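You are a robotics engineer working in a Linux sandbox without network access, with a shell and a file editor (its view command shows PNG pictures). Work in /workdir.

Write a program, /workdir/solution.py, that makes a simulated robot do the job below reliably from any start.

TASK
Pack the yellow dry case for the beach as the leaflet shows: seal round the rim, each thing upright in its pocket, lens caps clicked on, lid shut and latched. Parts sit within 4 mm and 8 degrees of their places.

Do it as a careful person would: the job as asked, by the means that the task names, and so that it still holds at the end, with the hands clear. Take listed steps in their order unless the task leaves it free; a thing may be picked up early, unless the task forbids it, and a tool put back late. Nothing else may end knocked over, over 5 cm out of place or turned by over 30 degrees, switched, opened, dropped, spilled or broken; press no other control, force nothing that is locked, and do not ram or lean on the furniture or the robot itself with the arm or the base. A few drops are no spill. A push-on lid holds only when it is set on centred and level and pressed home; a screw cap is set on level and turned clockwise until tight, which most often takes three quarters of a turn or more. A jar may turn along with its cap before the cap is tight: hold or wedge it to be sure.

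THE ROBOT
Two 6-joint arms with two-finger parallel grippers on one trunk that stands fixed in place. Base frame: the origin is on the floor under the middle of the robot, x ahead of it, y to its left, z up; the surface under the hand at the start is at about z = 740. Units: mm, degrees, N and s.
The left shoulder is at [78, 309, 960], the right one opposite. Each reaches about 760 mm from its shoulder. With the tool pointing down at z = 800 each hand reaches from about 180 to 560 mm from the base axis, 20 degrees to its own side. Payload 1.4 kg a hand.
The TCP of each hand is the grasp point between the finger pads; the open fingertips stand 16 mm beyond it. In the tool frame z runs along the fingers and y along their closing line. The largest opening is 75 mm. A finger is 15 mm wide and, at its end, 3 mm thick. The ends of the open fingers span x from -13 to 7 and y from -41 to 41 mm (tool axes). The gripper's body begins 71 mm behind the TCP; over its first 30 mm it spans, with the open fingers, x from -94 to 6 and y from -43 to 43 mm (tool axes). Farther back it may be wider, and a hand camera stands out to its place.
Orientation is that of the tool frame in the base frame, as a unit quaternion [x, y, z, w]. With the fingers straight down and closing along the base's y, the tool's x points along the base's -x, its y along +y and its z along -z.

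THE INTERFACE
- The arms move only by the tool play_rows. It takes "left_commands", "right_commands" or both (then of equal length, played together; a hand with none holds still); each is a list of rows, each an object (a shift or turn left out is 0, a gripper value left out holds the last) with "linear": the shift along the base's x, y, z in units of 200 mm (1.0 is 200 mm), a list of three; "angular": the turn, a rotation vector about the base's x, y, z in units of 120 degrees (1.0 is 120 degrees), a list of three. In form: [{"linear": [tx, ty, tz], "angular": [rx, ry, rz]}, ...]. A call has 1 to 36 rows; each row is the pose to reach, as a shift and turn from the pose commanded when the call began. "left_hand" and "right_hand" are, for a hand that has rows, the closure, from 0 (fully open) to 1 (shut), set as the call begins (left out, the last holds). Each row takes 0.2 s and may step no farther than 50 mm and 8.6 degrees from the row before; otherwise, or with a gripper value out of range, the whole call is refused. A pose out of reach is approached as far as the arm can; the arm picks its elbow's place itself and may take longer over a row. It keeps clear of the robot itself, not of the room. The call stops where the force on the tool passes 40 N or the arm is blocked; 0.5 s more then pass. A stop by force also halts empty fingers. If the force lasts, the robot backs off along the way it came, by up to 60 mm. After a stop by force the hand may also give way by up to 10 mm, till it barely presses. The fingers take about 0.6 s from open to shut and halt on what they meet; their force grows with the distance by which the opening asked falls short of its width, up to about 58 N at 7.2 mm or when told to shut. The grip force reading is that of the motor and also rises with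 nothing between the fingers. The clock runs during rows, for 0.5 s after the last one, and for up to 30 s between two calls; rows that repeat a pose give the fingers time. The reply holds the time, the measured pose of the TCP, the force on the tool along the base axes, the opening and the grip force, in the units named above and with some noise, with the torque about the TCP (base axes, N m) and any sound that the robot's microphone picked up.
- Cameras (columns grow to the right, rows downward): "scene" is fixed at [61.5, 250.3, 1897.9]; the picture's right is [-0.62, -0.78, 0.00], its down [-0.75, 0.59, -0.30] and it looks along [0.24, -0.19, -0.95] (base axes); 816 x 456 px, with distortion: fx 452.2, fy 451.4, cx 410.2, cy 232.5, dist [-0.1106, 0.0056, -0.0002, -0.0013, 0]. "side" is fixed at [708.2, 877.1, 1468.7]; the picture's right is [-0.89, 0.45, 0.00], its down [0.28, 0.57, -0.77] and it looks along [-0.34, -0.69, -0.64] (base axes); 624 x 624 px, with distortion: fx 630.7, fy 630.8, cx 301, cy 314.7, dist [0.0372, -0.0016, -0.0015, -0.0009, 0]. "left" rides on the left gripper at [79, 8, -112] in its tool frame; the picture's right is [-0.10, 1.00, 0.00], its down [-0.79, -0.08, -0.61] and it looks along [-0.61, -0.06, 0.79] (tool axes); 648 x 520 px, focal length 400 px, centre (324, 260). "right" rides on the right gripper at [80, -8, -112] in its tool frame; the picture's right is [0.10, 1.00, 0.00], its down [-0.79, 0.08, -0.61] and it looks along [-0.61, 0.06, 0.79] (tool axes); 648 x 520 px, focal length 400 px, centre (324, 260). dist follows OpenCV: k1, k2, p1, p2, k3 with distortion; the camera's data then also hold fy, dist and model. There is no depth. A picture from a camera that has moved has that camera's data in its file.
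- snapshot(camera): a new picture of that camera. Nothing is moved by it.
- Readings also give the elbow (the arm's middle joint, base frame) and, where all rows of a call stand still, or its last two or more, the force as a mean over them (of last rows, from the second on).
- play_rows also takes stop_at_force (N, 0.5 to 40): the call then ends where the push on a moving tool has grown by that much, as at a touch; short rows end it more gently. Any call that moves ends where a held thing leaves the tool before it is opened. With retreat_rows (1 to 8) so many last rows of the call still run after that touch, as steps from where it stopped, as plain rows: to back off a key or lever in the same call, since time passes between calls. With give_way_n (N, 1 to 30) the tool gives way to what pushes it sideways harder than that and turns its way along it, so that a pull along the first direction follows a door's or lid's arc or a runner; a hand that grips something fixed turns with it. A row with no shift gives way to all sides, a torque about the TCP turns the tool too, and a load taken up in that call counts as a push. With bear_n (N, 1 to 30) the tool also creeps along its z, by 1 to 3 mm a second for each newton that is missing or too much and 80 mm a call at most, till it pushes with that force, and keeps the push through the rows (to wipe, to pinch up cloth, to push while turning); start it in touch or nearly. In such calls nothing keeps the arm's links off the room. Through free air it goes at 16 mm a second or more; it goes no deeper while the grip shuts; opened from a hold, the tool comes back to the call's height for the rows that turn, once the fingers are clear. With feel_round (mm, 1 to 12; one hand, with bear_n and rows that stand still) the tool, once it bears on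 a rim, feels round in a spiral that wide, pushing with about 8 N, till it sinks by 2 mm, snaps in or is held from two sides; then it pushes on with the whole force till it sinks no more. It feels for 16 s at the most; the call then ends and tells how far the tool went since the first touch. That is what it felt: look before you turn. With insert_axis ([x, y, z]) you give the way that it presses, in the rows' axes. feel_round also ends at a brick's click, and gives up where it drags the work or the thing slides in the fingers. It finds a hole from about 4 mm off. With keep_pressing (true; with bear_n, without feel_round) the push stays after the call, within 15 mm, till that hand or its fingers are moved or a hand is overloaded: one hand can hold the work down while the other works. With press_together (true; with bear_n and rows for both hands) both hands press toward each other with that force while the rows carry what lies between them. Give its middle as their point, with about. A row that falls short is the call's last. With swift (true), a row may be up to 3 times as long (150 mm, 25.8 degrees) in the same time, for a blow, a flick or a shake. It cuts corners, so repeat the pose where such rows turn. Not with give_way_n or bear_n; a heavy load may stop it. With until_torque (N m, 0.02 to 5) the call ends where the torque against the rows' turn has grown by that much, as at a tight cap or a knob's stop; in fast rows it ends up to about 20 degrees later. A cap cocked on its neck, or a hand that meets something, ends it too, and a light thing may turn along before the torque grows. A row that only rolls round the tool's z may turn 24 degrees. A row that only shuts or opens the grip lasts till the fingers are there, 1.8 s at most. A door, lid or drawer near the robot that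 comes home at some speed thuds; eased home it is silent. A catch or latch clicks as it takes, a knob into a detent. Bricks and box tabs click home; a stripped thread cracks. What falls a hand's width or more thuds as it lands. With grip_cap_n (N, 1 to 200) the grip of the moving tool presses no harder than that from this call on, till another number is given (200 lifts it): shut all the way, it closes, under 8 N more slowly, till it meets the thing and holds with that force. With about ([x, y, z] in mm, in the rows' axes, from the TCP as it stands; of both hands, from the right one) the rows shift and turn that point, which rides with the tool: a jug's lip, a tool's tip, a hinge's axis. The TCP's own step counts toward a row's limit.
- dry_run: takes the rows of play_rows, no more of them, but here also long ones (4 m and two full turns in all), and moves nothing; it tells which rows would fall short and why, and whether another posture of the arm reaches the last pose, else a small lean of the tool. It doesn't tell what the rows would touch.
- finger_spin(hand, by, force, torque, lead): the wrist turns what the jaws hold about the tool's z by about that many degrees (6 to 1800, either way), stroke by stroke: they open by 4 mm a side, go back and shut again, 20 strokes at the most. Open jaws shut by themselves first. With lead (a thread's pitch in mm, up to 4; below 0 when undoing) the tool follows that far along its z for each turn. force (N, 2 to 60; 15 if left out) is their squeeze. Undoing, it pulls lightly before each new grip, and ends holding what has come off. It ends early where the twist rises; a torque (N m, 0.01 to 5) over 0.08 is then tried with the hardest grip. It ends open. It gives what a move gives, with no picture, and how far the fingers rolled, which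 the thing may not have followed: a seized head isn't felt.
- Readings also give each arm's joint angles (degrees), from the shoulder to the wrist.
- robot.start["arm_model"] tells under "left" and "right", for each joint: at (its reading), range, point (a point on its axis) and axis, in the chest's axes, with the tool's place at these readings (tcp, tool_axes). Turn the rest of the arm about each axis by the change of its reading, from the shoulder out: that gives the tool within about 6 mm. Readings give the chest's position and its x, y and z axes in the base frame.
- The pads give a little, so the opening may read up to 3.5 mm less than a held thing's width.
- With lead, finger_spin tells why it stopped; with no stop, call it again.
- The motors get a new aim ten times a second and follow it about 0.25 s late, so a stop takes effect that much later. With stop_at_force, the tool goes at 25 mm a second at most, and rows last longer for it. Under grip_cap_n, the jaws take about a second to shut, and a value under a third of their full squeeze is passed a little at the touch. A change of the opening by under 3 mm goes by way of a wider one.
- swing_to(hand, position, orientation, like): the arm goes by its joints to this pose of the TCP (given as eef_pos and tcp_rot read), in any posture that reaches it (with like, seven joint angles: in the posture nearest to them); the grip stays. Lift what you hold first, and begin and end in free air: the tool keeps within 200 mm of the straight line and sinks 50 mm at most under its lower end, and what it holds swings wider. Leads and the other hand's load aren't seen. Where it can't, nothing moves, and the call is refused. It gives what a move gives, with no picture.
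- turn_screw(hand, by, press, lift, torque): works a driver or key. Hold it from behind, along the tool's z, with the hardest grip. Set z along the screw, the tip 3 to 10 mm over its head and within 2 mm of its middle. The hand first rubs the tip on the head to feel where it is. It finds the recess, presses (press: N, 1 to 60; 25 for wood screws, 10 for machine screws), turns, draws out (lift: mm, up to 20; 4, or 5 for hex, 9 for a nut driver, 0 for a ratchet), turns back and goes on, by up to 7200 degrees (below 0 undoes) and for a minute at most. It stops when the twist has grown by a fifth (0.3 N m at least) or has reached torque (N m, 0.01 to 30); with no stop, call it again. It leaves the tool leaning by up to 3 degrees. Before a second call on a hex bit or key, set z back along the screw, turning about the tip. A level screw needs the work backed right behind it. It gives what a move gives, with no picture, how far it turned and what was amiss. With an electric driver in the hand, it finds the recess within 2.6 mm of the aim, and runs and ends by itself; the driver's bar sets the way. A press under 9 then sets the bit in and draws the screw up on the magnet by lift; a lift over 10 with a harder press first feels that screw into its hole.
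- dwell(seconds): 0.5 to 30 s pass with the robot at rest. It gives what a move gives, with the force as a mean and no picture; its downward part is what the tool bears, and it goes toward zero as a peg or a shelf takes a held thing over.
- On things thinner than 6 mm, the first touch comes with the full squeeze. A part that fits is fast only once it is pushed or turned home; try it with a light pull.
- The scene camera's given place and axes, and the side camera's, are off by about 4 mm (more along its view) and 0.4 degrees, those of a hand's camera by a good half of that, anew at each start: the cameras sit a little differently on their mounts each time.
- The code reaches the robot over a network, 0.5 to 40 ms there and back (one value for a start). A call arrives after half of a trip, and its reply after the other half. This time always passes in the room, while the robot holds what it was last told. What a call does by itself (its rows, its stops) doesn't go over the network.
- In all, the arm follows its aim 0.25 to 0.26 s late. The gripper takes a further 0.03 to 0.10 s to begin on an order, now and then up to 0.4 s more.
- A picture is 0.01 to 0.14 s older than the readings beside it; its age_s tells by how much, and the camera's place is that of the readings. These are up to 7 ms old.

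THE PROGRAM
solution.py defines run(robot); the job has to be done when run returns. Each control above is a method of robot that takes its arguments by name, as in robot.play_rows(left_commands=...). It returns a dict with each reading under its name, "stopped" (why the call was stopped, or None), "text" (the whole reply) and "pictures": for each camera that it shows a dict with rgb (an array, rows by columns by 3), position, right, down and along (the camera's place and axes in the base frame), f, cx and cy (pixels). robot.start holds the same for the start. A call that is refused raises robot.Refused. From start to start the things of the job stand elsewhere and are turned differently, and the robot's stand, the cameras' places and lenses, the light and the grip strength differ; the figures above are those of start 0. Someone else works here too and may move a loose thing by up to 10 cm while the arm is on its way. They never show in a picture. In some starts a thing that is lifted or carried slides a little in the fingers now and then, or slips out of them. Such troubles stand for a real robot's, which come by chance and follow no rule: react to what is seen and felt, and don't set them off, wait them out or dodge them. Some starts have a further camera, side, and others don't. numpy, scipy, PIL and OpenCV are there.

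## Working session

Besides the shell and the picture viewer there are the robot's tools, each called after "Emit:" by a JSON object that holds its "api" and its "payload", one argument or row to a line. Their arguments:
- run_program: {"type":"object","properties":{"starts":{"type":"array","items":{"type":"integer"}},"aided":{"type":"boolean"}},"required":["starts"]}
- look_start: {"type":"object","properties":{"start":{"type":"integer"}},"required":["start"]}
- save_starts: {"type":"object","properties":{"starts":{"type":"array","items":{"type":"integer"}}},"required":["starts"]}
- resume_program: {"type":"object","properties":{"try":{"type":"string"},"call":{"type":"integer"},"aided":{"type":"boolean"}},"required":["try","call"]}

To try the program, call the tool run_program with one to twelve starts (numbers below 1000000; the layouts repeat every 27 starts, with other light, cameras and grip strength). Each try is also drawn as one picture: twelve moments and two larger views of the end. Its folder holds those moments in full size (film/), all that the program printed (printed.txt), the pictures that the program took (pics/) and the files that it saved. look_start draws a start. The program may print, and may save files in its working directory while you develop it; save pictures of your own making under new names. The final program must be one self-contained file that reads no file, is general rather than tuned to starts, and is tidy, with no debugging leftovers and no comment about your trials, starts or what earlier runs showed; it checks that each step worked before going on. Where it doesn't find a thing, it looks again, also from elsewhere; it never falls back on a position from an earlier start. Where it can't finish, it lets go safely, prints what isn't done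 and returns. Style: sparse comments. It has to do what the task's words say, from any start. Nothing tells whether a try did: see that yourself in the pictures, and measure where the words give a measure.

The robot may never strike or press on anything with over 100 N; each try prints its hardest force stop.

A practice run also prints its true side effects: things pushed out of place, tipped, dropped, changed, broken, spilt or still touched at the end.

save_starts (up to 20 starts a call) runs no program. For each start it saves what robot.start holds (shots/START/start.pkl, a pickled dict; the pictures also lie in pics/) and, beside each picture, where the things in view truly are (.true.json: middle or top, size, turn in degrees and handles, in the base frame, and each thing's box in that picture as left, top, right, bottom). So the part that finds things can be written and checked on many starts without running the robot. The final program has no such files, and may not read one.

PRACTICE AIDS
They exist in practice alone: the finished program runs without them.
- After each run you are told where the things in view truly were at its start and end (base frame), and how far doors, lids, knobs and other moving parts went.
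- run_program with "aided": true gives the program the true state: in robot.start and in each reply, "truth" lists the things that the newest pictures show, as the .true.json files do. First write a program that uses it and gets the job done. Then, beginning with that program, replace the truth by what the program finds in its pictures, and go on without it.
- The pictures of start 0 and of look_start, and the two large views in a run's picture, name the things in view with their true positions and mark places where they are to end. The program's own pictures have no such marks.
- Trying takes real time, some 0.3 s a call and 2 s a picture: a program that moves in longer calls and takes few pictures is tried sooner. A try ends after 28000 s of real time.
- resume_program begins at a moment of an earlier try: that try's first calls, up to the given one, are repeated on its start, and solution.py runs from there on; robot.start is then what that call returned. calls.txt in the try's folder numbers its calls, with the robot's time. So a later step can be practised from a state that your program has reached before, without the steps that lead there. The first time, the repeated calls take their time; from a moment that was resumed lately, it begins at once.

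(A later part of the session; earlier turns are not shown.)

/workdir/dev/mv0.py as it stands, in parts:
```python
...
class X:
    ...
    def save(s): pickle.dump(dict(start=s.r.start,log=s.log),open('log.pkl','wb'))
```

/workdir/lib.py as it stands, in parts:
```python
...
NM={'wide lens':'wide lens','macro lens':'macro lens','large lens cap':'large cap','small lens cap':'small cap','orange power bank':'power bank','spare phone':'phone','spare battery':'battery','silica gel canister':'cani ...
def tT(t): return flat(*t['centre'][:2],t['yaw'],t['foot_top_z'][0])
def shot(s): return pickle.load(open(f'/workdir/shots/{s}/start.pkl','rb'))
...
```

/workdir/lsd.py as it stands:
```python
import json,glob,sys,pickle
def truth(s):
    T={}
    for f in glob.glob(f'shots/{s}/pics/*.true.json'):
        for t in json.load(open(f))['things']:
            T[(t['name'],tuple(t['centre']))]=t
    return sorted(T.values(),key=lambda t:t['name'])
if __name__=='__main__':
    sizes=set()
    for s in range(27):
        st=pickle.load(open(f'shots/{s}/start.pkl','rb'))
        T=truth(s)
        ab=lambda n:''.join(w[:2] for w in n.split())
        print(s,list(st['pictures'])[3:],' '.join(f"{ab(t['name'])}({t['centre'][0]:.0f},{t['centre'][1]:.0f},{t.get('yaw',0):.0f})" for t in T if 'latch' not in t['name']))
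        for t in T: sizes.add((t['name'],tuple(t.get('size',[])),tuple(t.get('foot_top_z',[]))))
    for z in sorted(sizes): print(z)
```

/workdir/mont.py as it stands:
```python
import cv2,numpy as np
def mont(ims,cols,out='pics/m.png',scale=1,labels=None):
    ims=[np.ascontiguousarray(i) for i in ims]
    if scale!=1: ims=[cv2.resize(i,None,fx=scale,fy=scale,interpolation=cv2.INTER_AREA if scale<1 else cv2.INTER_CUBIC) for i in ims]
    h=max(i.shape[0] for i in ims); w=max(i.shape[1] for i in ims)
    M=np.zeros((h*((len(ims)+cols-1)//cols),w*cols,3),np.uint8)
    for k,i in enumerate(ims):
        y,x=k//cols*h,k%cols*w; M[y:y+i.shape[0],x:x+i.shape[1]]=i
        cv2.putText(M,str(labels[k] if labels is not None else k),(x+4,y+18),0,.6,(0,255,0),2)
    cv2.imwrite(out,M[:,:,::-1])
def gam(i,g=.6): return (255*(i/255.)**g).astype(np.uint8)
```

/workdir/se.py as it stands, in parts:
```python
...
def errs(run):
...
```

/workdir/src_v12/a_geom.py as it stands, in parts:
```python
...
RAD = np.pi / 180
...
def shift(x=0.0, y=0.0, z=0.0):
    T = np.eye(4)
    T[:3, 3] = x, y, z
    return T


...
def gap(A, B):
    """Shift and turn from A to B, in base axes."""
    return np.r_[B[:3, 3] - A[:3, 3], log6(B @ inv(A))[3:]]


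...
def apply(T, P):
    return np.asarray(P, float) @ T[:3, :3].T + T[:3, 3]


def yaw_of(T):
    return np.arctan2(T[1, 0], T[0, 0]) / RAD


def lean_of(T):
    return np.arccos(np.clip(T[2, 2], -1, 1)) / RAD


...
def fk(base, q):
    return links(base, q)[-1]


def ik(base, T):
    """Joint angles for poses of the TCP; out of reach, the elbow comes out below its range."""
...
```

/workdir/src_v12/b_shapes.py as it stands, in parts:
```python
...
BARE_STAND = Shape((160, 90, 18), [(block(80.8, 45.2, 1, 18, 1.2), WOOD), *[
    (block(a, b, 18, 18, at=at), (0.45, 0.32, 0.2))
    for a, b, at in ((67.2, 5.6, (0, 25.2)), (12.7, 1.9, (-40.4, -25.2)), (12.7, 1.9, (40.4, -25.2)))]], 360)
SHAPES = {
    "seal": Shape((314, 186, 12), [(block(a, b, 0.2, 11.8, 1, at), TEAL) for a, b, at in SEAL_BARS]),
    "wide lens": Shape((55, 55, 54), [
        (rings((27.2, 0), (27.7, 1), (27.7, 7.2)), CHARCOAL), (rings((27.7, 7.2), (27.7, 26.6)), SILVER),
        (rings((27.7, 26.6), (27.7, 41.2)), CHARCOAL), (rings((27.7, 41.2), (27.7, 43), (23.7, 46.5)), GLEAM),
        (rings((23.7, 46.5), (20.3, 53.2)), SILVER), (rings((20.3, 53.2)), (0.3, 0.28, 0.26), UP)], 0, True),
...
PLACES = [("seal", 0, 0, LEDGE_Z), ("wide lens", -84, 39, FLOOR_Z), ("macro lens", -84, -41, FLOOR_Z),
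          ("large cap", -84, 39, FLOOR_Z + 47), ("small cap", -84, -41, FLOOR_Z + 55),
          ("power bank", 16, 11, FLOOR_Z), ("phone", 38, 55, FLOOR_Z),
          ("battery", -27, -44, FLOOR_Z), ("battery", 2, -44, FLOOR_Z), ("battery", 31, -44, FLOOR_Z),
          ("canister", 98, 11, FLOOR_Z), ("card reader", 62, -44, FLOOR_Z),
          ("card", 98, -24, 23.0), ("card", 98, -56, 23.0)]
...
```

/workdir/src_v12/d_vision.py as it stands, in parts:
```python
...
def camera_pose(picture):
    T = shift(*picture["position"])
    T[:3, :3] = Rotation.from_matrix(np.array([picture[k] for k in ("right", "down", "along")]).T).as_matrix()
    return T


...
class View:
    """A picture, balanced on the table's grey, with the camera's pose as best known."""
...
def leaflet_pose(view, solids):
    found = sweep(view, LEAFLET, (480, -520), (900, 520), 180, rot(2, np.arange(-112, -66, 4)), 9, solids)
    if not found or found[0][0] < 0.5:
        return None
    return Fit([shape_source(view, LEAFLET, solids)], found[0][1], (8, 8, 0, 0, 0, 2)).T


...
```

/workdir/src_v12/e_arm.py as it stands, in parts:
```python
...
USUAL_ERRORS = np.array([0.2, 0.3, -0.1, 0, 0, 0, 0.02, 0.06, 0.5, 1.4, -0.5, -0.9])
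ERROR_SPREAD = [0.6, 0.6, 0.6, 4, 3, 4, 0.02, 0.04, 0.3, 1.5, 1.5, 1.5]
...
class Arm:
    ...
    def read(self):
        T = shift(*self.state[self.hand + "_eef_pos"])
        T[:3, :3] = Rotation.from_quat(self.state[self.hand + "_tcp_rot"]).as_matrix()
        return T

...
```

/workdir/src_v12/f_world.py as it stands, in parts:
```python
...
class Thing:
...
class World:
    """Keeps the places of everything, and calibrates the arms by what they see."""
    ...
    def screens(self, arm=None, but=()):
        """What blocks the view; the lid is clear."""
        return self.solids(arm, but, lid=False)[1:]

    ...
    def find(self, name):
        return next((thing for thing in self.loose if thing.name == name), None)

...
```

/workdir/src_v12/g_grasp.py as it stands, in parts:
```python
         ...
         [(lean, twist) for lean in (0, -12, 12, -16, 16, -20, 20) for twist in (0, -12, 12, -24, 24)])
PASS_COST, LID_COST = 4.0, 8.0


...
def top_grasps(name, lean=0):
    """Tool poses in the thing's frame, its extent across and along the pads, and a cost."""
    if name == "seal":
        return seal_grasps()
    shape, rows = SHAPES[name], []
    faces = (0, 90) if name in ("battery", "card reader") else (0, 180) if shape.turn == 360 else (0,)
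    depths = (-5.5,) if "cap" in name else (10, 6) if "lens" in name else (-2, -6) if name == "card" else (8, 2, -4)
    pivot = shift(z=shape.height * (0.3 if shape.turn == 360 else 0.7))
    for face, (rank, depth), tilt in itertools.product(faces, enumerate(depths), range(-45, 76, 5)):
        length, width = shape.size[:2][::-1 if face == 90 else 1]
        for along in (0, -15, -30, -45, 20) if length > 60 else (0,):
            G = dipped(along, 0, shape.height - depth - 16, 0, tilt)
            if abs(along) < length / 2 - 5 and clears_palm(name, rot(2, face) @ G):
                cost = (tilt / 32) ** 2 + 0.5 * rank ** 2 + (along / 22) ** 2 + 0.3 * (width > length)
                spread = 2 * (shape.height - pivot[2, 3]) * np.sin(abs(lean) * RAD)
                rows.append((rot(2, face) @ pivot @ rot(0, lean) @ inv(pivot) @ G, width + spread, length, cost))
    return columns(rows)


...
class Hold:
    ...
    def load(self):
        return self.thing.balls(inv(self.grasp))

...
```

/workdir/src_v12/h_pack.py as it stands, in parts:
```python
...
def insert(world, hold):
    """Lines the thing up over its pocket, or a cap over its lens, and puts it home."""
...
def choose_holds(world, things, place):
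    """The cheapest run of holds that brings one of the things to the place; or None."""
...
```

```bash
cd /workdir && for r in 036_start163 037_start163 038_start217 039_start1000 041_start1027 042_start1054; do echo == $r; grep -A9 "plan.*battery" runs/$r/o.txt | tail -10 | cut -c1-190; done; cat lib.py | head -60
```

```text
== 036_start163
547 plan name=battery hand=right cost=1.0 passes=0 tilt=20
549 spot name=battery radius=0 merit=1.44 q=0.69/105
549 spot name=card reader radius=0 merit=1.89 q=0.97/61
549 spot name=canister radius=0 merit=1.72 q=0.90/52
553 at grip miss=[0.1 -0.8 0.1 -0.2 -0.1 0.1]
554 gripped width=17.2 slid=[0.4 -0. -0.2 0. 0. -0. ] force=49.6
557 held name=battery kept=0.88 slid=0.9 d=[-0.5 0.2 0.1 -0.3 -0.5 -0.1] wide=[-0.5 0.2 -0.5] q=0.91/83
559 held name=battery kept=0.9 slid=0.87 d=[-0.3 0.3 -0.1 -0.1 -0.5 0.1] wide=[1.9 -5.1 -2.5] q=0.89/168
559 case d=[1. 0.6 0.1 -0.1 -0.1 -0. ] q=0.97/279
561 held name=battery kept=0.9 slid=0.94 d=[0. 0.1 -0.7 -0.2 -0.7 0.1] wide=[0.5 -1.7 -1. ] q=0.88/273
== 037_start163
359 plan name=battery hand=right cost=1.0 passes=0 tilt=20
361 spot name=battery radius=0 merit=1.45 q=0.61/91
365 at grip miss=[0.5 0.5 0.5 0.1 0.1 0.1]
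366 gripped width=17.2 slid=[-0.8 -0. -0.2 -0. -0. -0. ] force=49.8
369 held name=battery kept=0.81 slid=0.83 d=[0. 0.1 -0.3 -0.5 -0.7 -0.1] wide=[0. -0.3 -0.7] q=0.87/81
371 held name=battery kept=0.9 slid=0.87 d=[0.2 0.1 -0.6 0.3 -0.8 0.1] wide=[2.8 -6.2 -3.1] q=0.86/166
371 case d=[1.5 0.9 -0.6 -0.1 -0.1 -0.2] q=0.96/288
374 held name=battery kept=0.94 slid=0.97 d=[0.3 0.1 -0.6 0.5 -0.8 0.3] wide=[0.6 -2.4 0.5] q=0.84/252
374 case d=[1. 0.8 -0.3 -0.1 0. -0.1] q=0.96/252
377 over off=[-0.1 -1.5 1.6 -0.2 0. 0.1] lead=[1.4 -2.7 1.3 0. -0.1 0.2]
== 038_start217
== 039_start1000
== 041_start1027
== 042_start1054
385 plan name=battery hand=right cost=11.9 passes=0 tilt=55
387 spot name=battery radius=0 merit=1.7 q=0.92/107
391 at grip miss=[0.1 1.1 1.5 0.3 0. -0. ]
392 gripped width=35.5 slid=[-1.1 0. -0.7 -0. 0. 0. ] force=50.0
395 held name=battery kept=0.84 slid=0.86 d=[-0.7 -0.1 -2.8 -1.1 0.5 0.5] wide=[-0.5 -3.5 -0.4] q=0.84/135
397 held name=battery kept=0.86 slid=0.84 d=[-0.5 -0.1 -3.5 -1.5 -0.2 0.6] wide=[-0.5 -3.6 -0.4] q=0.87/274
397 case d=[-0.2 -0.3 0.7 -0. 0.1 0. ] q=0.63/48
400 held name=battery kept=0.92 slid=0.9 d=[-0.2 -0.2 -3.7 -1.8 -0.2 0.8] wide=[-0.1 -3.5 0.6] q=0.88/411
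400 case d=[0.8 0.7 -0. 0.1 0.1 -0.2] q=0.75/108
403 over off=[-1. -0.6 3. 0.1 -0. -0.2] lead=[0.2 0.6 -0.9 0.4 -0.5 0.2]
import glob,pickle,time,sys,json
_src=''.join(open(f).read() for f in sorted(glob.glob('/workdir/src/*.py')))
open('/tmp/_all.py','w').write(_src)
exec(compile(_src,'/tmp/_all.py','exec'))
from mont import *
from lsd import truth
np.set_printoptions(precision=2,suppress=True,linewidth=170)
NM={'wide lens':'wide lens','macro lens':'macro lens','large lens cap':'large cap','small lens cap':'small cap','orange power bank':'power bank','spare phone':'phone','spare battery':'battery','silica gel canister':'canister','pocket card reader':'card reader','camera card':'card','case seal':'seal','dry case':'case','slotted block':'stand'}
def tT(t): return flat(*t['centre'][:2],t['yaw'],t['foot_top_z'][0])
def shot(s): return pickle.load(open(f'/workdir/shots/{s}/start.pkl','rb'))
def drawfit(f,k=0,size=330,pad=14):
    v=f.sources[k][0];ss=[s for s in f.sights(f.step) if s.view is v]
    if not ss: return cv2.resize(gam(v.picture['rgb']),(size,size))
    s=ss[0];o,w=s.measure(3);lo,hi=s.uv.min(0)-pad,s.uv.max(0)+pad;z=size/(hi-lo).max();c=(lo+hi)/2
    A=np.array([[-z,0,size/2+z*c[0]],[0,-z,size/2+z*c[1]]]);im=cv2.warpAffine(gam(v.picture['rgb'],.65),A,(size,size),flags=cv2.INTER_CUBIC)
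    for u,e,ww in zip(s.uv@A[:,:2].T+A[:,2],o,w): cv2.circle(im,tuple((u*8).round().astype(int)),6,(0,255,0) if abs(e)<.8 and ww>.3 else (255,0,0),-1,cv2.LINE_AA,3)
    return im
def loadrun(name):
    d=(glob.glob(f'/workdir/runs/{name}') or sorted(glob.glob(f'/workdir/runs/{name}*')))[-1];D=pickle.load(open(d+'/log.pkl','rb'));D['dir']=d;D['calls']={e['n']:e for e in D['log'] if 'call' in e}
    return D
def getpic(D,n):
    if 'files' not in D:
        F=sorted((f for f in glob.glob(D['dir']+'/pics/*.png') if not f.split('/')[-1].startswith('000_')),key=lambda f:int(f.split('/')[-1].split('_')[0]))
        N=[k for k,e in D['calls'].items() if e.get('reply',{}).get('pictures')];D['files']=dict(zip(N[::-1],F[::-1]))
    c,p=list(D['calls'][n]['reply']['pictures'].items())[0]
    return dict(p,rgb=cv2.imread(D['files'][n])[:,:,::-1].copy())
class Replay:
    """feeds recorded replies back in order"""
    class Refused(Exception): pass
    class End(BaseException): pass
    def __init__(s,D,upto=10**9): s.D=D;s.start=D['start'];s.n=0;s.upto=upto;s.log=[]
    def note(s,*a,**k): pass
    def __getattr__(s,name):
        def f(**k):
            s.n+=1;e=s.D['calls'].get(s.n)
            if e is None or s.n>s.upto or e['call']!=name: raise s.End(s.n,name)
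            r=dict(e['reply'])
            if r.get('pictures'): r['pictures']={list(r['pictures'])[0]:getpic(s.D,s.n)}
            return r
        return f
def state_at(D,n):
    while n>0 and 'left_eef_pos' not in D['calls'][n].get('reply',{}): n-=1
    return D['calls'][n]['reply'] if n else D['start']
def snaps(D): return [(n,e['args']['camera']) for n,e in D['calls'].items() if e['call']=='snapshot']
def NOTE(*a,**k): pass
def restore(D,n=10**9):
    d=[e for e in D['log'] if e.get('world') and e['n']<=n][-1]['world'];w=World(Replay(D))
    for k,v in d.items():
        if k not in('robot','scene','state','arms','loose'): setattr(w,k,v)
    for a,x in zip(w.arms,d['arms']): vars(a).update(x)
    w.loose=[Thing(*t) for t in d['loose']]
    return w
def viewat(D,w,n):
    w.state.update(state_at(D,n));a=w.arms[D['calls'][n]['args']['camera']=='right'];return a,a.view_of(getpic(D,n))
def recal(D,w):
    """new-model calibration for an old run"""
    class F: covariance=np.zeros((6,6))
    name,before,case,ev=[r for r in pickle.load(open('/tmp/kal.pkl','rb')) if D['dir'].endswith(r[0])][0]
    u=World(Replay(D));u.case=flat(*before[:2,3],yaw_of(before))
    for kind,h,read,seen,z in ev:
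grep: runs/039_start1000/o.txt: No such file or directory
```

```bash
cd /workdir && cat > solution.py <<'E'
def run(robot):
    r = robot.snapshot(camera="right")
    print(robot.start.get("right_eef_pos"), robot.start.get("right_tcp_rot"), robot.start.get("right_grip_width"))
    print([(t["name"], t["centre"], t["yaw"]) for t in r.get("truth", []) if "battery" in t["name"]])
    for v in (0.42, 0.47, 0.52, 0.6, 1):
        s = robot.play_rows(right_commands=[{}] * 4, right_hand=v)
        r = robot.snapshot(camera="right")
        print(s["right_grip_width"], [(t["centre"], t["yaw"]) for t in r.get("truth", []) if "battery" in t["name"]])
E
```

```text
(no output)
```

Emit:
{"api": "resume_program", "payload": {
  "try": "045_start2026",
  "call": 322,
  "aided": true
}}

```text
start 2026: the program ran to its end; ended at 708 s after 11 calls; force stops 0; side effects: none; picture: runs/046_start2026/film.png
truly, at the start (base frame, mm): dry case middle [518.0, 50.0, 766.0], turned -90.0 degrees; wide lens middle [369.0, 388.0, 767.0], turned -86.0 degrees; macro lens middle [386.0, 308.0, 771.0], turned -125.0 degrees; spare phone middle [604.0, -253.0, 779.0], turned -87.0 degrees; camera card middle [552.0, -216.0, 762.0], turned -87.0 degrees; camera card middle [556.0, -295.0, 762.0], turned -87.0 degrees; orange power bank middle [533.0, -126.0, 769.0], turned -180.0 degrees; spare battery middle [395.0, -397.0, 766.0], turned 116.0 degrees; spare battery middle [340.0, -106.0, 766.0], turned 61.0 degrees; spare battery middle [736.0, -115.0, 766.0], turned -14.0 degrees; pocket card reader middle [342.0, -255.0, 763.0], turned -151.0 degrees; silica gel canister middle [479.0, -222.0, 763.0], turned 0.0 degrees; case seal middle [657.0, 388.0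, 746.0], turned -159.0 degrees; large lens cap middle [422.0, 619.0, 746.0], turned -66.0 degrees; small lens cap middle [369.0, 222.0, 746.0], turned 103.0 degrees; left dry case latch middle [392.0, 118.0, 769.0], turned to 65.0 degrees (shut 0.0, open 65.0)
truly, at the end (base frame, mm): dry case middle [518.0, 50.0, 766.0], turned -90.0 degrees; wide lens middle [556.0, 134.0, 779.0], turned 147.0 degrees; macro lens middle [478.0, 135.0, 783.0], turned 145.0 degrees; spare phone middle [574.0, 12.0, 785.0], turned -90.0 degrees; camera card middle [553.0, -216.0, 762.0], turned -87.0 degrees; camera card middle [557.0, -296.0, 762.0], turned -87.0 degrees; orange power bank middle [528.0, 35.0, 781.0], turned -90.0 degrees; spare battery middle [475.0, 48.0, 778.0], turned 90.0 degrees; spare battery middle [474.0, 77.0, 778.0], turned 90.0 degrees; spare battery middle [723.0, -116.0, 766.0], turned -38.0 degrees; pocket card reader middle [342.0, -255.0, 763.0], turned -151.0 degrees; silica gel canister middle [479.0, -222.0, 763.0], turned 0.0 degrees; case seal middle [519.0, 51.0, 782.0], turned 90.0 degrees; large lens cap middle [556.0, 134.0, 806.0], turned -82.0 degrees; small lens cap middle [478.0, 135.0, 814.0], turned -17.0 degrees; dry case lid middle [697.0, 50.0, 859.0], turned to 122.0 degrees (shut 0.0, open 122.0)
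truly, parts that move: left dry case latch turns from 0 (shut) to 65 (open) degrees: 65 at the start, 65 to 65 on the way, 65 at the end; right dry case latch turns from 0 (shut) to 65 (open) degrees: 65 at the start, 65 to 65 on the way, 65 at the end; dry case lid turns from 0 (shut) to 122 (open) degrees: 122 at the start, 122 to 122 on the way, 122 at the end
[736.6, -118.2, 802.0] [0.0, 0.846, 0.201, 0.493] 65.6
[('spare battery', [475.0, 48.0, 778.0], 90.0), ('spare battery', [474.0, 77.0, 778.0], 90.0), ('spare battery', [736.0, -115.0, 766.0], -14.0)]
43.6 [([475.0, 48.0, 778.0], 90.0), ([474.0, 77.0, 778.0], 90.0), ([737.0, -117.0, 766.0], -14.0)]
40.0 [([475.0, 48.0, 778.0], 90.0), ([474.0, 77.0, 778.0], 90.0), ([737.0, -118.0, 766.0], -14.0)]
38.0 [([475.0, 48.0, 778.0], 90.0), ([474.0, 77.0, 778.0], 90.0), ([738.0, -117.0, 767.0], -13.0)]
32.8 [([475.0, 48.0, 778.0], 90.0), ([474.0, 77.0, 778.0], 90.0), ([728.0, -112.0, 766.0], -31.0)]
0.0 [([475.0, 48.0, 778.0], 90.0), ([474.0, 77.0, 778.0], 90.0), ([723.0, -116.0, 766.0], -38.0)]
```

```bash
cd /workdir && cp final_v12.py solution.py; ls -dt runs/* | head -2; ls $(ls -dt runs/* | head -1)/pics
```

```text
runs/046_start2026
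runs/045_start2025
367_right.json
367_right.png
369_right.json
369_right.png
371_right.json
371_right.png
373_right.json
373_right.png
375_right.json
375_right.png
377_right.json
377_right.png
```

```bash
cd /workdir && python3 - <<'E'
import cv2,numpy as np
o=[]
for n in (367,369,371,373,375,377):
    im=cv2.imread(f'runs/046_start2026/pics/{n}_right.png')[60:360,130:530][::-1,::-1].copy()
    im=cv2.resize(im,None,fx=1.2,fy=1.2);cv2.putText(im,str(n),(3,15),0,.5,(0,255,255));o.append(im)
cv2.imwrite('m.png',np.vstack([np.hstack(o[:3]),np.hstack(o[3:])]))
E
python3 - <<'E'
import sys;sys.path.insert(0,'/workdir')
from lib import *
T=shift(736.6,-118.2,802.0);T[:3,:3]=Rotation.from_quat([0,.846,.201,.493]).as_matrix();print(T)
print(ik(shift(60,-300,960),T));print(SHAPES['battery'].size)
E
```

```text
[[  -0.51   -0.2     0.83  736.6 ]
 [   0.2     0.92    0.34 -118.2 ]
 [  -0.83    0.34   -0.43  802.  ]
 [   0.      0.      0.      1.  ]]
[11.74 72.78 53.11 -9.88  9.41 17.62]
[18. 36. 52.]
```

View /workdir/m.png

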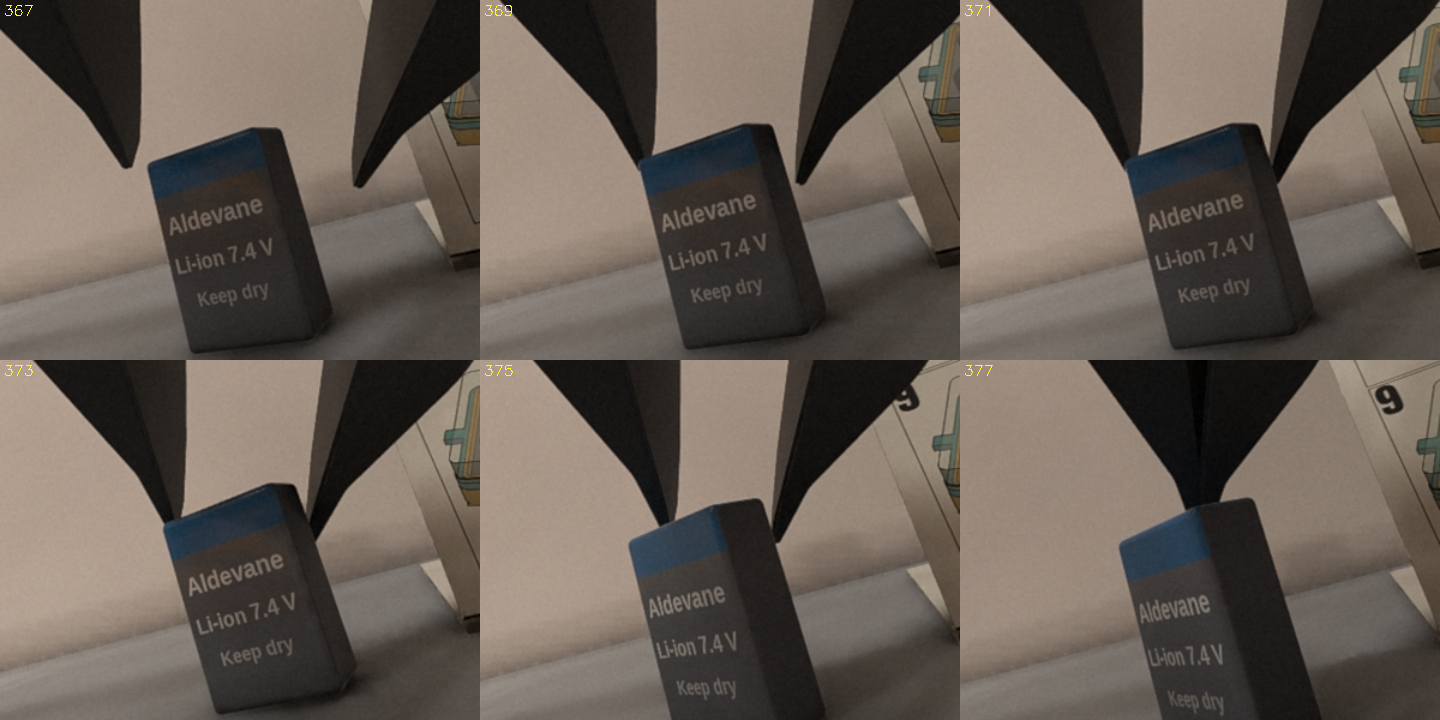

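```bash
cd /workdir && cat mkw.py; echo ------; cat feas.py | head -50; echo -----; cat sk3.py | head -40; ls shots | tr '\n' ' '; nproc
```

```text
from lib import *
import os
def world(s):
    class R: start=shot(s)
    w=World(R)
    for a in w.arms:
        P=fk(a.base,(0,-52,115,80,0,0));w.state[a.hand+'_eef_pos']=P[:3,3];w.state[a.hand+'_tcp_rot']=Rotation.from_matrix(P[:3,:3]).as_quat()
    for t in truth(s):
        n=NM.get(t['name'])
        if n=='case': w.case=tT(t)
        elif n and n!='stand': w.loose.append(Thing(n,tT(t)))
        if n=='phone': w.loose.append(Thing('stand',tT(t)@shift(0,-25,-6)))
    LF=[(553,-248,-94),(744,-379,-93),(690,-308,-94),(680,-187,-99),(702,-153,-97),(741,-301,-93),(670,-210,-97),(693,-332,-91),(656,-192,-90),(749,-232,-96),(693,-425,-90),(629,-383,-87),(760,-204,-96),(658,-393,-83),(598,-305,-99),(630,-367,-87),(758,-228,-96),(633,-179,-92),(650,-283,-95),(584,-219,-86),(580,-320,-86),(682,-322,-93),(650,-205,-86),(718,-164,-97),(681,-236,-104),(693,-276,-80),(742,-364,-92)]
    w.front_x=min(t.T[0,3] for t in w.loose);w.leaflet=flat(*LF[s]);w.wall_y=min(-520,min(t.T[1,3] for t in w.loose)-235)
    return w
------
from mkw import *
for s in map(int,sys.argv[1:]) if sys.argv[1:] else range(27):
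    w=world(s);out=[]
    for place in PLACES:
        name=place[0]
        if w.find(name) is None: w.filled.append(place);continue
        t=time.time();ch,th=choose(w,place);t=time.time()-t
        if not ch: out.append(name+' NONE')
        else:
            th=ch[0].thing
            if len(ch)>1 or ch[-1].cost>6:
                out.append(f"{'LID '*bool(ch[0].lid_plan)}{name[:6]} c={ch[-1].cost:.0f} t={t:.0f} skew={norm(gap(ch[0].reach,ch[0].grasp)[3:]):.0f} "+' '.join(f"{h.arm.hand[0]}{180-lean_of(h.grasp):.0f}/{h.width:.0f}" for h in ch))
        w.loose.remove(th);w.filled.append(place)
    if out: print(s,' | '.join(out),flush=True)
-----
from mkw import *
import lib
lib.NOTE=lambda t,**k: print('   ',t,k) if t=='straighten' else 0
Arm.creep=lambda *a,**k:None
for s in map(int,sys.argv[1:]):
    w=world(s)
    for place in PLACES:
        name=place[0];th=w.find(name)
        if th is None: w.filled.append(place);continue
        if name in('phone','card'):
            ch,th=choose(w,place);h=ch[0];th=h.thing;g=th.T@h.reach
            print(s,name,h.arm.hand,len(ch)-1,round(ch[-1].cost),w.overlean(th,g))
            if w.overlean(th,g)>.5: print('   ->',w.overlean(th,straighten(w,h,g)))
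        w.loose.remove(th);w.filled.append(place)
0 1 10 108 109 11 110 111 112 113 114 115 116 117 118 119 12 120 121 122 123 124 125 126 127 128 129 13 130 131 132 133 134 135 136 137 138 139 14 140 141 142 143 144 145 146 147 148 149 15 150 151 152 153 154 155 156 157 158 159 16 160 161 17 18 19 2 20 21 22 23 24 25 26 3 4 5 6 7 8 9 2
```

Emit:
{"api": "save_starts", "payload": {
  "starts": [2026]
}}

```text
shots/2026: start.pkl, pics/000_scene.true.json, pics/000_right.true.json, pics/000_left.true.json, pics/000_side.true.json
```

```bash
cd /workdir && cat lsd.py | head -20; cat > ob.py <<'E'
import sys;sys.path.insert(0,'/workdir')
from lib import *
import lib
def world(s):
    class R: start=shot(s)
    w=World(R)
    p=R.start['pictures']['scene'];v=View(p,camera_pose(p));w.leaflet=leaflet_pose(v,w.screens())
    for a in w.arms:
        P=fk(a.base,(0,-52,115,80,0,0));w.state[a.hand+'_eef_pos']=P[:3,3];w.state[a.hand+'_tcp_rot']=Rotation.from_matrix(P[:3,:3]).as_quat()
    for t in truth(s):
        n=NM.get(t['name'])
        if n=='case': w.case=tT(t)
        elif n and n!='stand': w.loose.append(Thing(n,tT(t)))
        if n=='phone': w.loose.append(Thing('stand',tT(t)@shift(0,-25,-6)))
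    w.front_x=int(min(t.T[0,3] for t in w.loose));w.wall_y=min(-520,min(t.T[1,3] for t in w.loose)-235)
    return w
def show(ch):
    if not ch: return 'NONE'
    h=ch[0];g=gap(h.grasp,h.reach)
    tips=[h.thing.shape.height-min(apply(h.reach,(x,s*h.width/2,16))[2] for x in(6,-5)) for s in(-1,1)]
    return f"{'LID '*bool(h.lid_plan)}{h.thing.name} c={ch[-1].cost:.1f} skew={g[3:].round()} tips={np.round(tips)} "+' '.join(f"{h.arm.hand[0]}{180-lean_of(h.grasp):.0f}/{h.width:.0f}" for h in ch)
if __name__=='__main__':
    w=world(2026);print(w.leaflet[:2,3],yaw_of(w.leaflet))
    for place in PLACES[:9]:
        th=min((t for t in w.loose if t.name==place[0]),key=lambda t:t.T[0,3]);w.loose.remove(th);w.filled.append(place)
    w.find('stand').shape=BARE_STAND
    th=w.find('battery');rng=np.random.default_rng(0)
    for i in range(8):
        w.arms[1].errors=USUAL_ERRORS+rng.normal(size=12)*ERROR_SPREAD*.8*(i>0)
        t=time.time();ch=choose_holds(w,[th],PLACES[9]);print(w.arms[1].errors[3:6],show(ch),round(time.time()-t))
E
python3 ob.py
```

```text
import json,glob,sys,pickle
def truth(s):
    T={}
    for f in glob.glob(f'shots/{s}/pics/*.true.json'):
        for t in json.load(open(f))['things']:
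            T[(t['name'],tuple(t['centre']))]=t
    return sorted(T.values(),key=lambda t:t['name'])
if __name__=='__main__':
    sizes=set()
    for s in range(27):
        st=pickle.load(open(f'shots/{s}/start.pkl','rb'))
        T=truth(s)
        ab=lambda n:''.join(w[:2] for w in n.split())
        print(s,list(st['pictures'])[3:],' '.join(f"{ab(t['name'])}({t['centre'][0]:.0f},{t['centre'][1]:.0f},{t.get('yaw',0):.0f})" for t in T if 'latch' not in t['name']))
        for t in T: sizes.add((t['name'],tuple(t.get('size',[])),tuple(t.get('foot_top_z',[]))))
    for z in sorted(sizes): print(z)
[ 753.62 -387.81] -93.0219831725793
[0. 0. 0.] LID battery c=23.6 skew=[12.  3. 24.] tips=[27. 19.] r60/36 3
[-2.34 -1.31 -1.01] LID battery c=24.3 skew=[12.  3. 24.] tips=[27. 19.] r60/36 3
[-2.95 -1.1   0.7 ] LID battery c=25.2 skew=[12.  3. 24.] tips=[27. 19.] r60/36 3
[ 4.78 -3.02  4.84] LID battery c=23.6 skew=[12.  3. 24.] tips=[27. 19.] r60/36 3
[-3.87 -0.01  2.1 ] LID battery c=27.0 skew=[12.  3. 24.] tips=[15.  7.] r65/36 3
[-1.59  0.79 -0.83] LID battery c=24.3 skew=[12.  3. 24.] tips=[27. 19.] r60/36 3
[-4.23 -1.59  2.99] LID battery c=26.9 skew=[12.  3. 24.] tips=[15.  7.] r65/36 3
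[ 4.14 -1.81  5.41] LID battery c=23.6 skew=[12.  3. 24.] tips=[27. 19.] r60/36 3
```

```bash
cd /workdir && python3 - <<'E'
p='src/g_grasp.py';s=open(p).read()
old='''                spread = 2 * (shape.height - pivot[2, 3]) * np.sin(abs(lean) * RAD)
'''
new='''                # A lean lifts one pad toward the thing's top edge, where it would squeeze the thing out.
                cost += BITE * (width / 2 * np.sin(abs(lean) * RAD) / (depth + 16)) ** 3
'''+old
assert old in s
s=s.replace(old,new).replace("PASS_COST, LID_COST = 4.0, 8.0\n","PASS_COST, LID_COST, BITE = 4.0, 8.0, 200.0\n")
open(p,'w').write(s)
E
cat > ob2.py <<'E'
from ob import *
def setb(v): lib.BITE=v;lib.top_grasps.cache_clear()
for s in map(int,sys.argv[1:]):
    w=world(s);setb(0);t0=time.time();rng=np.random.default_rng(s)
    for a in w.arms: a.errors=USUAL_ERRORS+rng.normal(size=12)*ERROR_SPREAD*.8
    for place in PLACES:
        ths=[t for t in w.loose if t.name==place[0]]
        if not ths: w.filled.append(place);continue
        far=lambda t:min(norm(t.T[:2,3]-a.base[:2,3]) for a in w.arms)
        th=min(ths,key=far)
        if far(th)>520 and th.name!='seal':
            ch=choose_holds(w,[th],place)
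            if not ch or norm(gap(ch[0].grasp,ch[0].reach)[3:5])>1:
                setb(200);c2=choose_holds(w,[th],place);setb(0)
                a,b=show(ch),show(c2)
                print(s,s%27,th.T[:2,3].round(),a,'' if a.split('skew')[-1]==b.split('skew')[-1] else '\n      => '+b,flush=True)
        if th.name=='phone': w.find('stand').shape=BARE_STAND
        w.loose.remove(th);w.filled.append(place)
E
export OMP_NUM_THREADS=1 OPENBLAS_NUM_THREADS=1
(timeout 540 python3 ob2.py 2026 $(seq 0 26) $(seq 108 120) > /tmp/a.txt 2>&1 &  timeout 540 python3 ob2.py $(seq 121 161) > /tmp/b.txt 2>&1; wait); cat /tmp/a.txt /tmp/b.txt
```

```text
2026 1 [ 604. -253.] phone c=18.3 skew=[20. -0. -0.] tips=[26. 23.] r40/9 
2026 1 [ 736. -115.] LID battery c=24.2 skew=[12.  3. 24.] tips=[27. 19.] r60/36 
1 1 [ 604. -253.] phone c=15.1 skew=[16. -0. -0.] tips=[26. 23.] r35/9 
1 1 [ 736. -115.] LID battery c=23.6 skew=[12.  3. 24.] tips=[27. 19.] r60/36 
9 9 [ 600. -135.] card c=16.0 skew=[4. 0. 0.] tips=[9. 9.] l60/2 r180/24 l15/2 
10 10 [ 580. -344.] phone c=19.0 skew=[ 4. -0.  0.] tips=[23. 24.] r20/9 l90/66 r180/9 l50/9 
12 12 [ 665. -141.] phone c=24.6 skew=[20. -0. -0.] tips=[23. 26.] r40/9 l30/9 
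12 12 [ 618. -185.] card c=10.4 skew=[12.  0.  0.] tips=[10. 10.] r25/2 
12 12 [ 612. -105.] card c=10.0 skew=[ 8.  0. -0.] tips=[13. 14.] r45/2 
16 16 [ 664. -213.] phone c=18.9 skew=[16. -0. -0.] tips=[26. 23.] r35/9 l50/9 
16 16 [ 608. -245.] card c=4.8 skew=[4. 0. 0.] tips=[13. 14.] r35/2 
17 17 [ 568. -126.] phone c=5.8 skew=[ 4. -0.  0.] tips=[23. 24.] r50/9 
23 23 [ 603. -184.] NONE 
26 26 [ 657. -236.] phone c=15.2 skew=[20. -0. -0.] tips=[23. 26.] r45/9 
26 26 [ 605. -273.] card c=6.0 skew=[ 8.  0. -0.] tips=[14. 14.] r15/2 
26 26 [ 609. -193.] card c=6.5 skew=[8. 0. 0.] tips=[13. 14.] r30/2 
109 1 [ 604. -253.] phone c=15.8 skew=[16. -0. -0.] tips=[20. 17.] r40/9 
109 1 [ 736. -115.] LID battery c=23.9 skew=[12.  3. 24.] tips=[27. 19.] r60/36 
117 9 [ 600. -135.] card c=16.0 skew=[4. 0. 0.] tips=[9. 9.] l60/2 r180/24 l15/2 
118 10 [ 580. -344.] phone c=21.7 skew=[ 4. -0.  0.] tips=[23. 24.] r20/9 l90/66 r180/9 l55/9 
120 12 [ 665. -141.] phone c=25.0 skew=[20. -0. -0.] tips=[23. 26.] r45/9 l55/9 
      => phone c=24.9 skew=[20. -0. -0.] tips=[23. 26.] r40/9 l55/9
120 12 [ 618. -185.] card c=10.4 skew=[12.  0.  0.] tips=[10. 10.] r25/2 
120 12 [ 612. -105.] card c=10.0 skew=[ 8.  0. -0.] tips=[13. 14.] r45/2 
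124 16 [ 664. -213.] phone c=23.0 skew=[16. -0. -0.] tips=[23. 25.] r40/9 l60/9 
124 16 [ 608. -245.] card c=4.8 skew=[4. 0. 0.] tips=[13. 14.] r35/2 
131 23 [ 603. -184.] phone c=23.3 skew=[8. 0. 0.] tips=[25. 23.] r15/9 l90/9 r180/9 l35/9 
134 26 [ 657. -236.] phone c=14.9 skew=[16. -0.  0.] tips=[23. 25.] r40/9 
134 26 [ 605. -273.] card c=5.9 skew=[ 8.  0. -0.] tips=[14. 14.] r15/2 
134 26 [ 609. -193.] card c=6.4 skew=[8. 0. 0.] tips=[13. 14.] r30/2 
136 1 [ 604. -253.] phone c=15.9 skew=[16. -0. -0.] tips=[20. 17.] r40/9 
136 1 [ 736. -115.] LID battery c=23.6 skew=[12.  3. 24.] tips=[27. 19.] r60/36 
147 12 [ 665. -142.] NONE 
147 12 [ 618. -185.] card c=11.7 skew=[12. -0. -0.] tips=[10. 10.] r30/2 
147 12 [ 612. -105.] card c=12.3 skew=[12. -0. -0.] tips=[ 9. 10.] r40/2 
151 16 [ 664. -213.] phone c=18.9 skew=[16. -0. -0.] tips=[26. 23.] r35/9 l50/9 
151 16 [ 608. -245.] card c=4.8 skew=[4. 0. 0.] tips=[13. 14.] r35/2 
152 17 [ 568. -126.] phone c=6.4 skew=[ 4. -0.  0.] tips=[23. 24.] r50/9 
158 23 [ 603. -184.] phone c=18.8 skew=[ 8. -0.  0.] tips=[12. 11.] r30/9 l45/9 
161 26 [ 657. -236.] phone c=15.5 skew=[20. -0. -0.] tips=[23. 26.] r45/9 
161 26 [ 605. -273.] card c=6.2 skew=[8. 0. 0.] tips=[14. 14.] r20/2 
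161 26 [ 609. -193.] card c=6.8 skew=[8. 0. 0.] tips=[13. 14.] r30/2 
```

```bash
cd /workdir && export OMP_NUM_THREADS=1 OPENBLAS_NUM_THREADS=1 && python3 - <<'E'
import sys;sys.path.insert(0,'/workdir')
from lib import *
E={}
for f in sorted(glob.glob('runs/03[2-9]*/log.pkl')+glob.glob('runs/04[0-2]*/log.pkl')):
    try: D=pickle.load(open(f,'rb'))
    except Exception as e: continue
    c=[e for e in D['log'] if e.get('world')]
    if c and len(c[-1]['world']['arms'][0]['errors'])==12: E[f.split('start')[1].split('/')[0]]=[a['errors'] for a in c[-1]['world']['arms']]
A=np.array(list(E.values()));print(A.shape,A.reshape(-1,12).std(0),abs(A.reshape(-1,12)).max(0));np.save('/tmp/errs.npy',A)
E
cat > ob3.py <<'E'
from ob import *
A=np.load('/tmp/errs.npy')
def setup(s,name):
    w=world(s)
    far=lambda t:min(norm(t.T[:2,3]-a.base[:2,3]) for a in w.arms)
    last=max(k for k,p in enumerate(PLACES) if p[0]==name)
    for place in PLACES[:last]:
        ths=[t for t in w.loose if t.name==place[0]]
        if ths: w.loose.remove(min(ths,key=far))
        if place[0]=='phone': w.find('stand').shape=BARE_STAND
        w.filled.append(place)
    return w,w.find(name),PLACES[last]
if __name__=='__main__':
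  for a in sys.argv[1:]:
    s,name=a.split(':');w,th,place=setup(int(s),name);out=[]
    for i,e in enumerate(A[:16]):
        for arm,x in zip(w.arms,e): arm.errors=x
        ch=choose_holds(w,[th],place);out.append(f"{'L'*bool(ch[0].lid_plan)}{ch[-1].cost:.0f}/{len(ch)-1}" if ch else f'NONE{i}')
    print(a,*out,flush=True)
E
(timeout 500 python3 ob3.py 12:phone 10:phone 1:battery 26:phone > /tmp/a.txt 2>&1 &  timeout 500 python3 ob3.py 23:phone 16:phone 9:card 1:phone > /tmp/b.txt 2>&1; wait); cat /tmp/a.txt /tmp/b.txt
```

```text
(79, 2, 12) [0.4  0.22 0.26 2.28 1.46 2.31 0.01 0.01 0.09 0.26 0.83 0.51] [1.   0.68 0.9  9.93 3.52 5.42 0.05 0.08 0.66 2.18 2.6  1.78]
12:phone NONE0 NONE1 25/1 25/1 26/1 NONE5 25/1 NONE7 26/1 25/1 25/1 24/1 25/1 25/1 25/1 25/1
10:phone 19/3 19/3 17/3 17/3 18/3 20/3 17/3 19/3 18/3 17/3 17/3 18/3 17/3 17/3 18/3 18/3
1:battery L25/0 L26/0 L24/0 L24/0 L24/0 L25/0 L24/0 L25/0 L24/0 L24/0 L24/0 L24/0 L24/0 L24/0 L24/0 L24/0
26:phone 16/0 18/0 15/0 14/0 15/0 16/0 14/0 16/0 15/0 15/0 14/0 15/0 14/0 15/0 14/0 15/0
23:phone 18/1 19/1 17/1 18/1 18/1 19/1 17/1 19/1 18/1 17/1 17/1 18/1 17/1 17/1 18/1 17/1
16:phone 21/1 21/1 19/1 19/1 19/1 23/1 19/1 21/1 19/1 19/1 19/1 19/1 19/1 19/1 21/1 19/1
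9:card 16/2 16/2 16/2 16/2 16/2 19/2 16/2 16/2 16/2 16/2 16/2 17/2 16/2 16/2 17/2 16/2
1:phone 18/0 21/1 15/0 15/0 16/0 19/0 15/0 18/0 16/0 16/0 15/0 15/0 15/0 15/0 15/0 16/0
```

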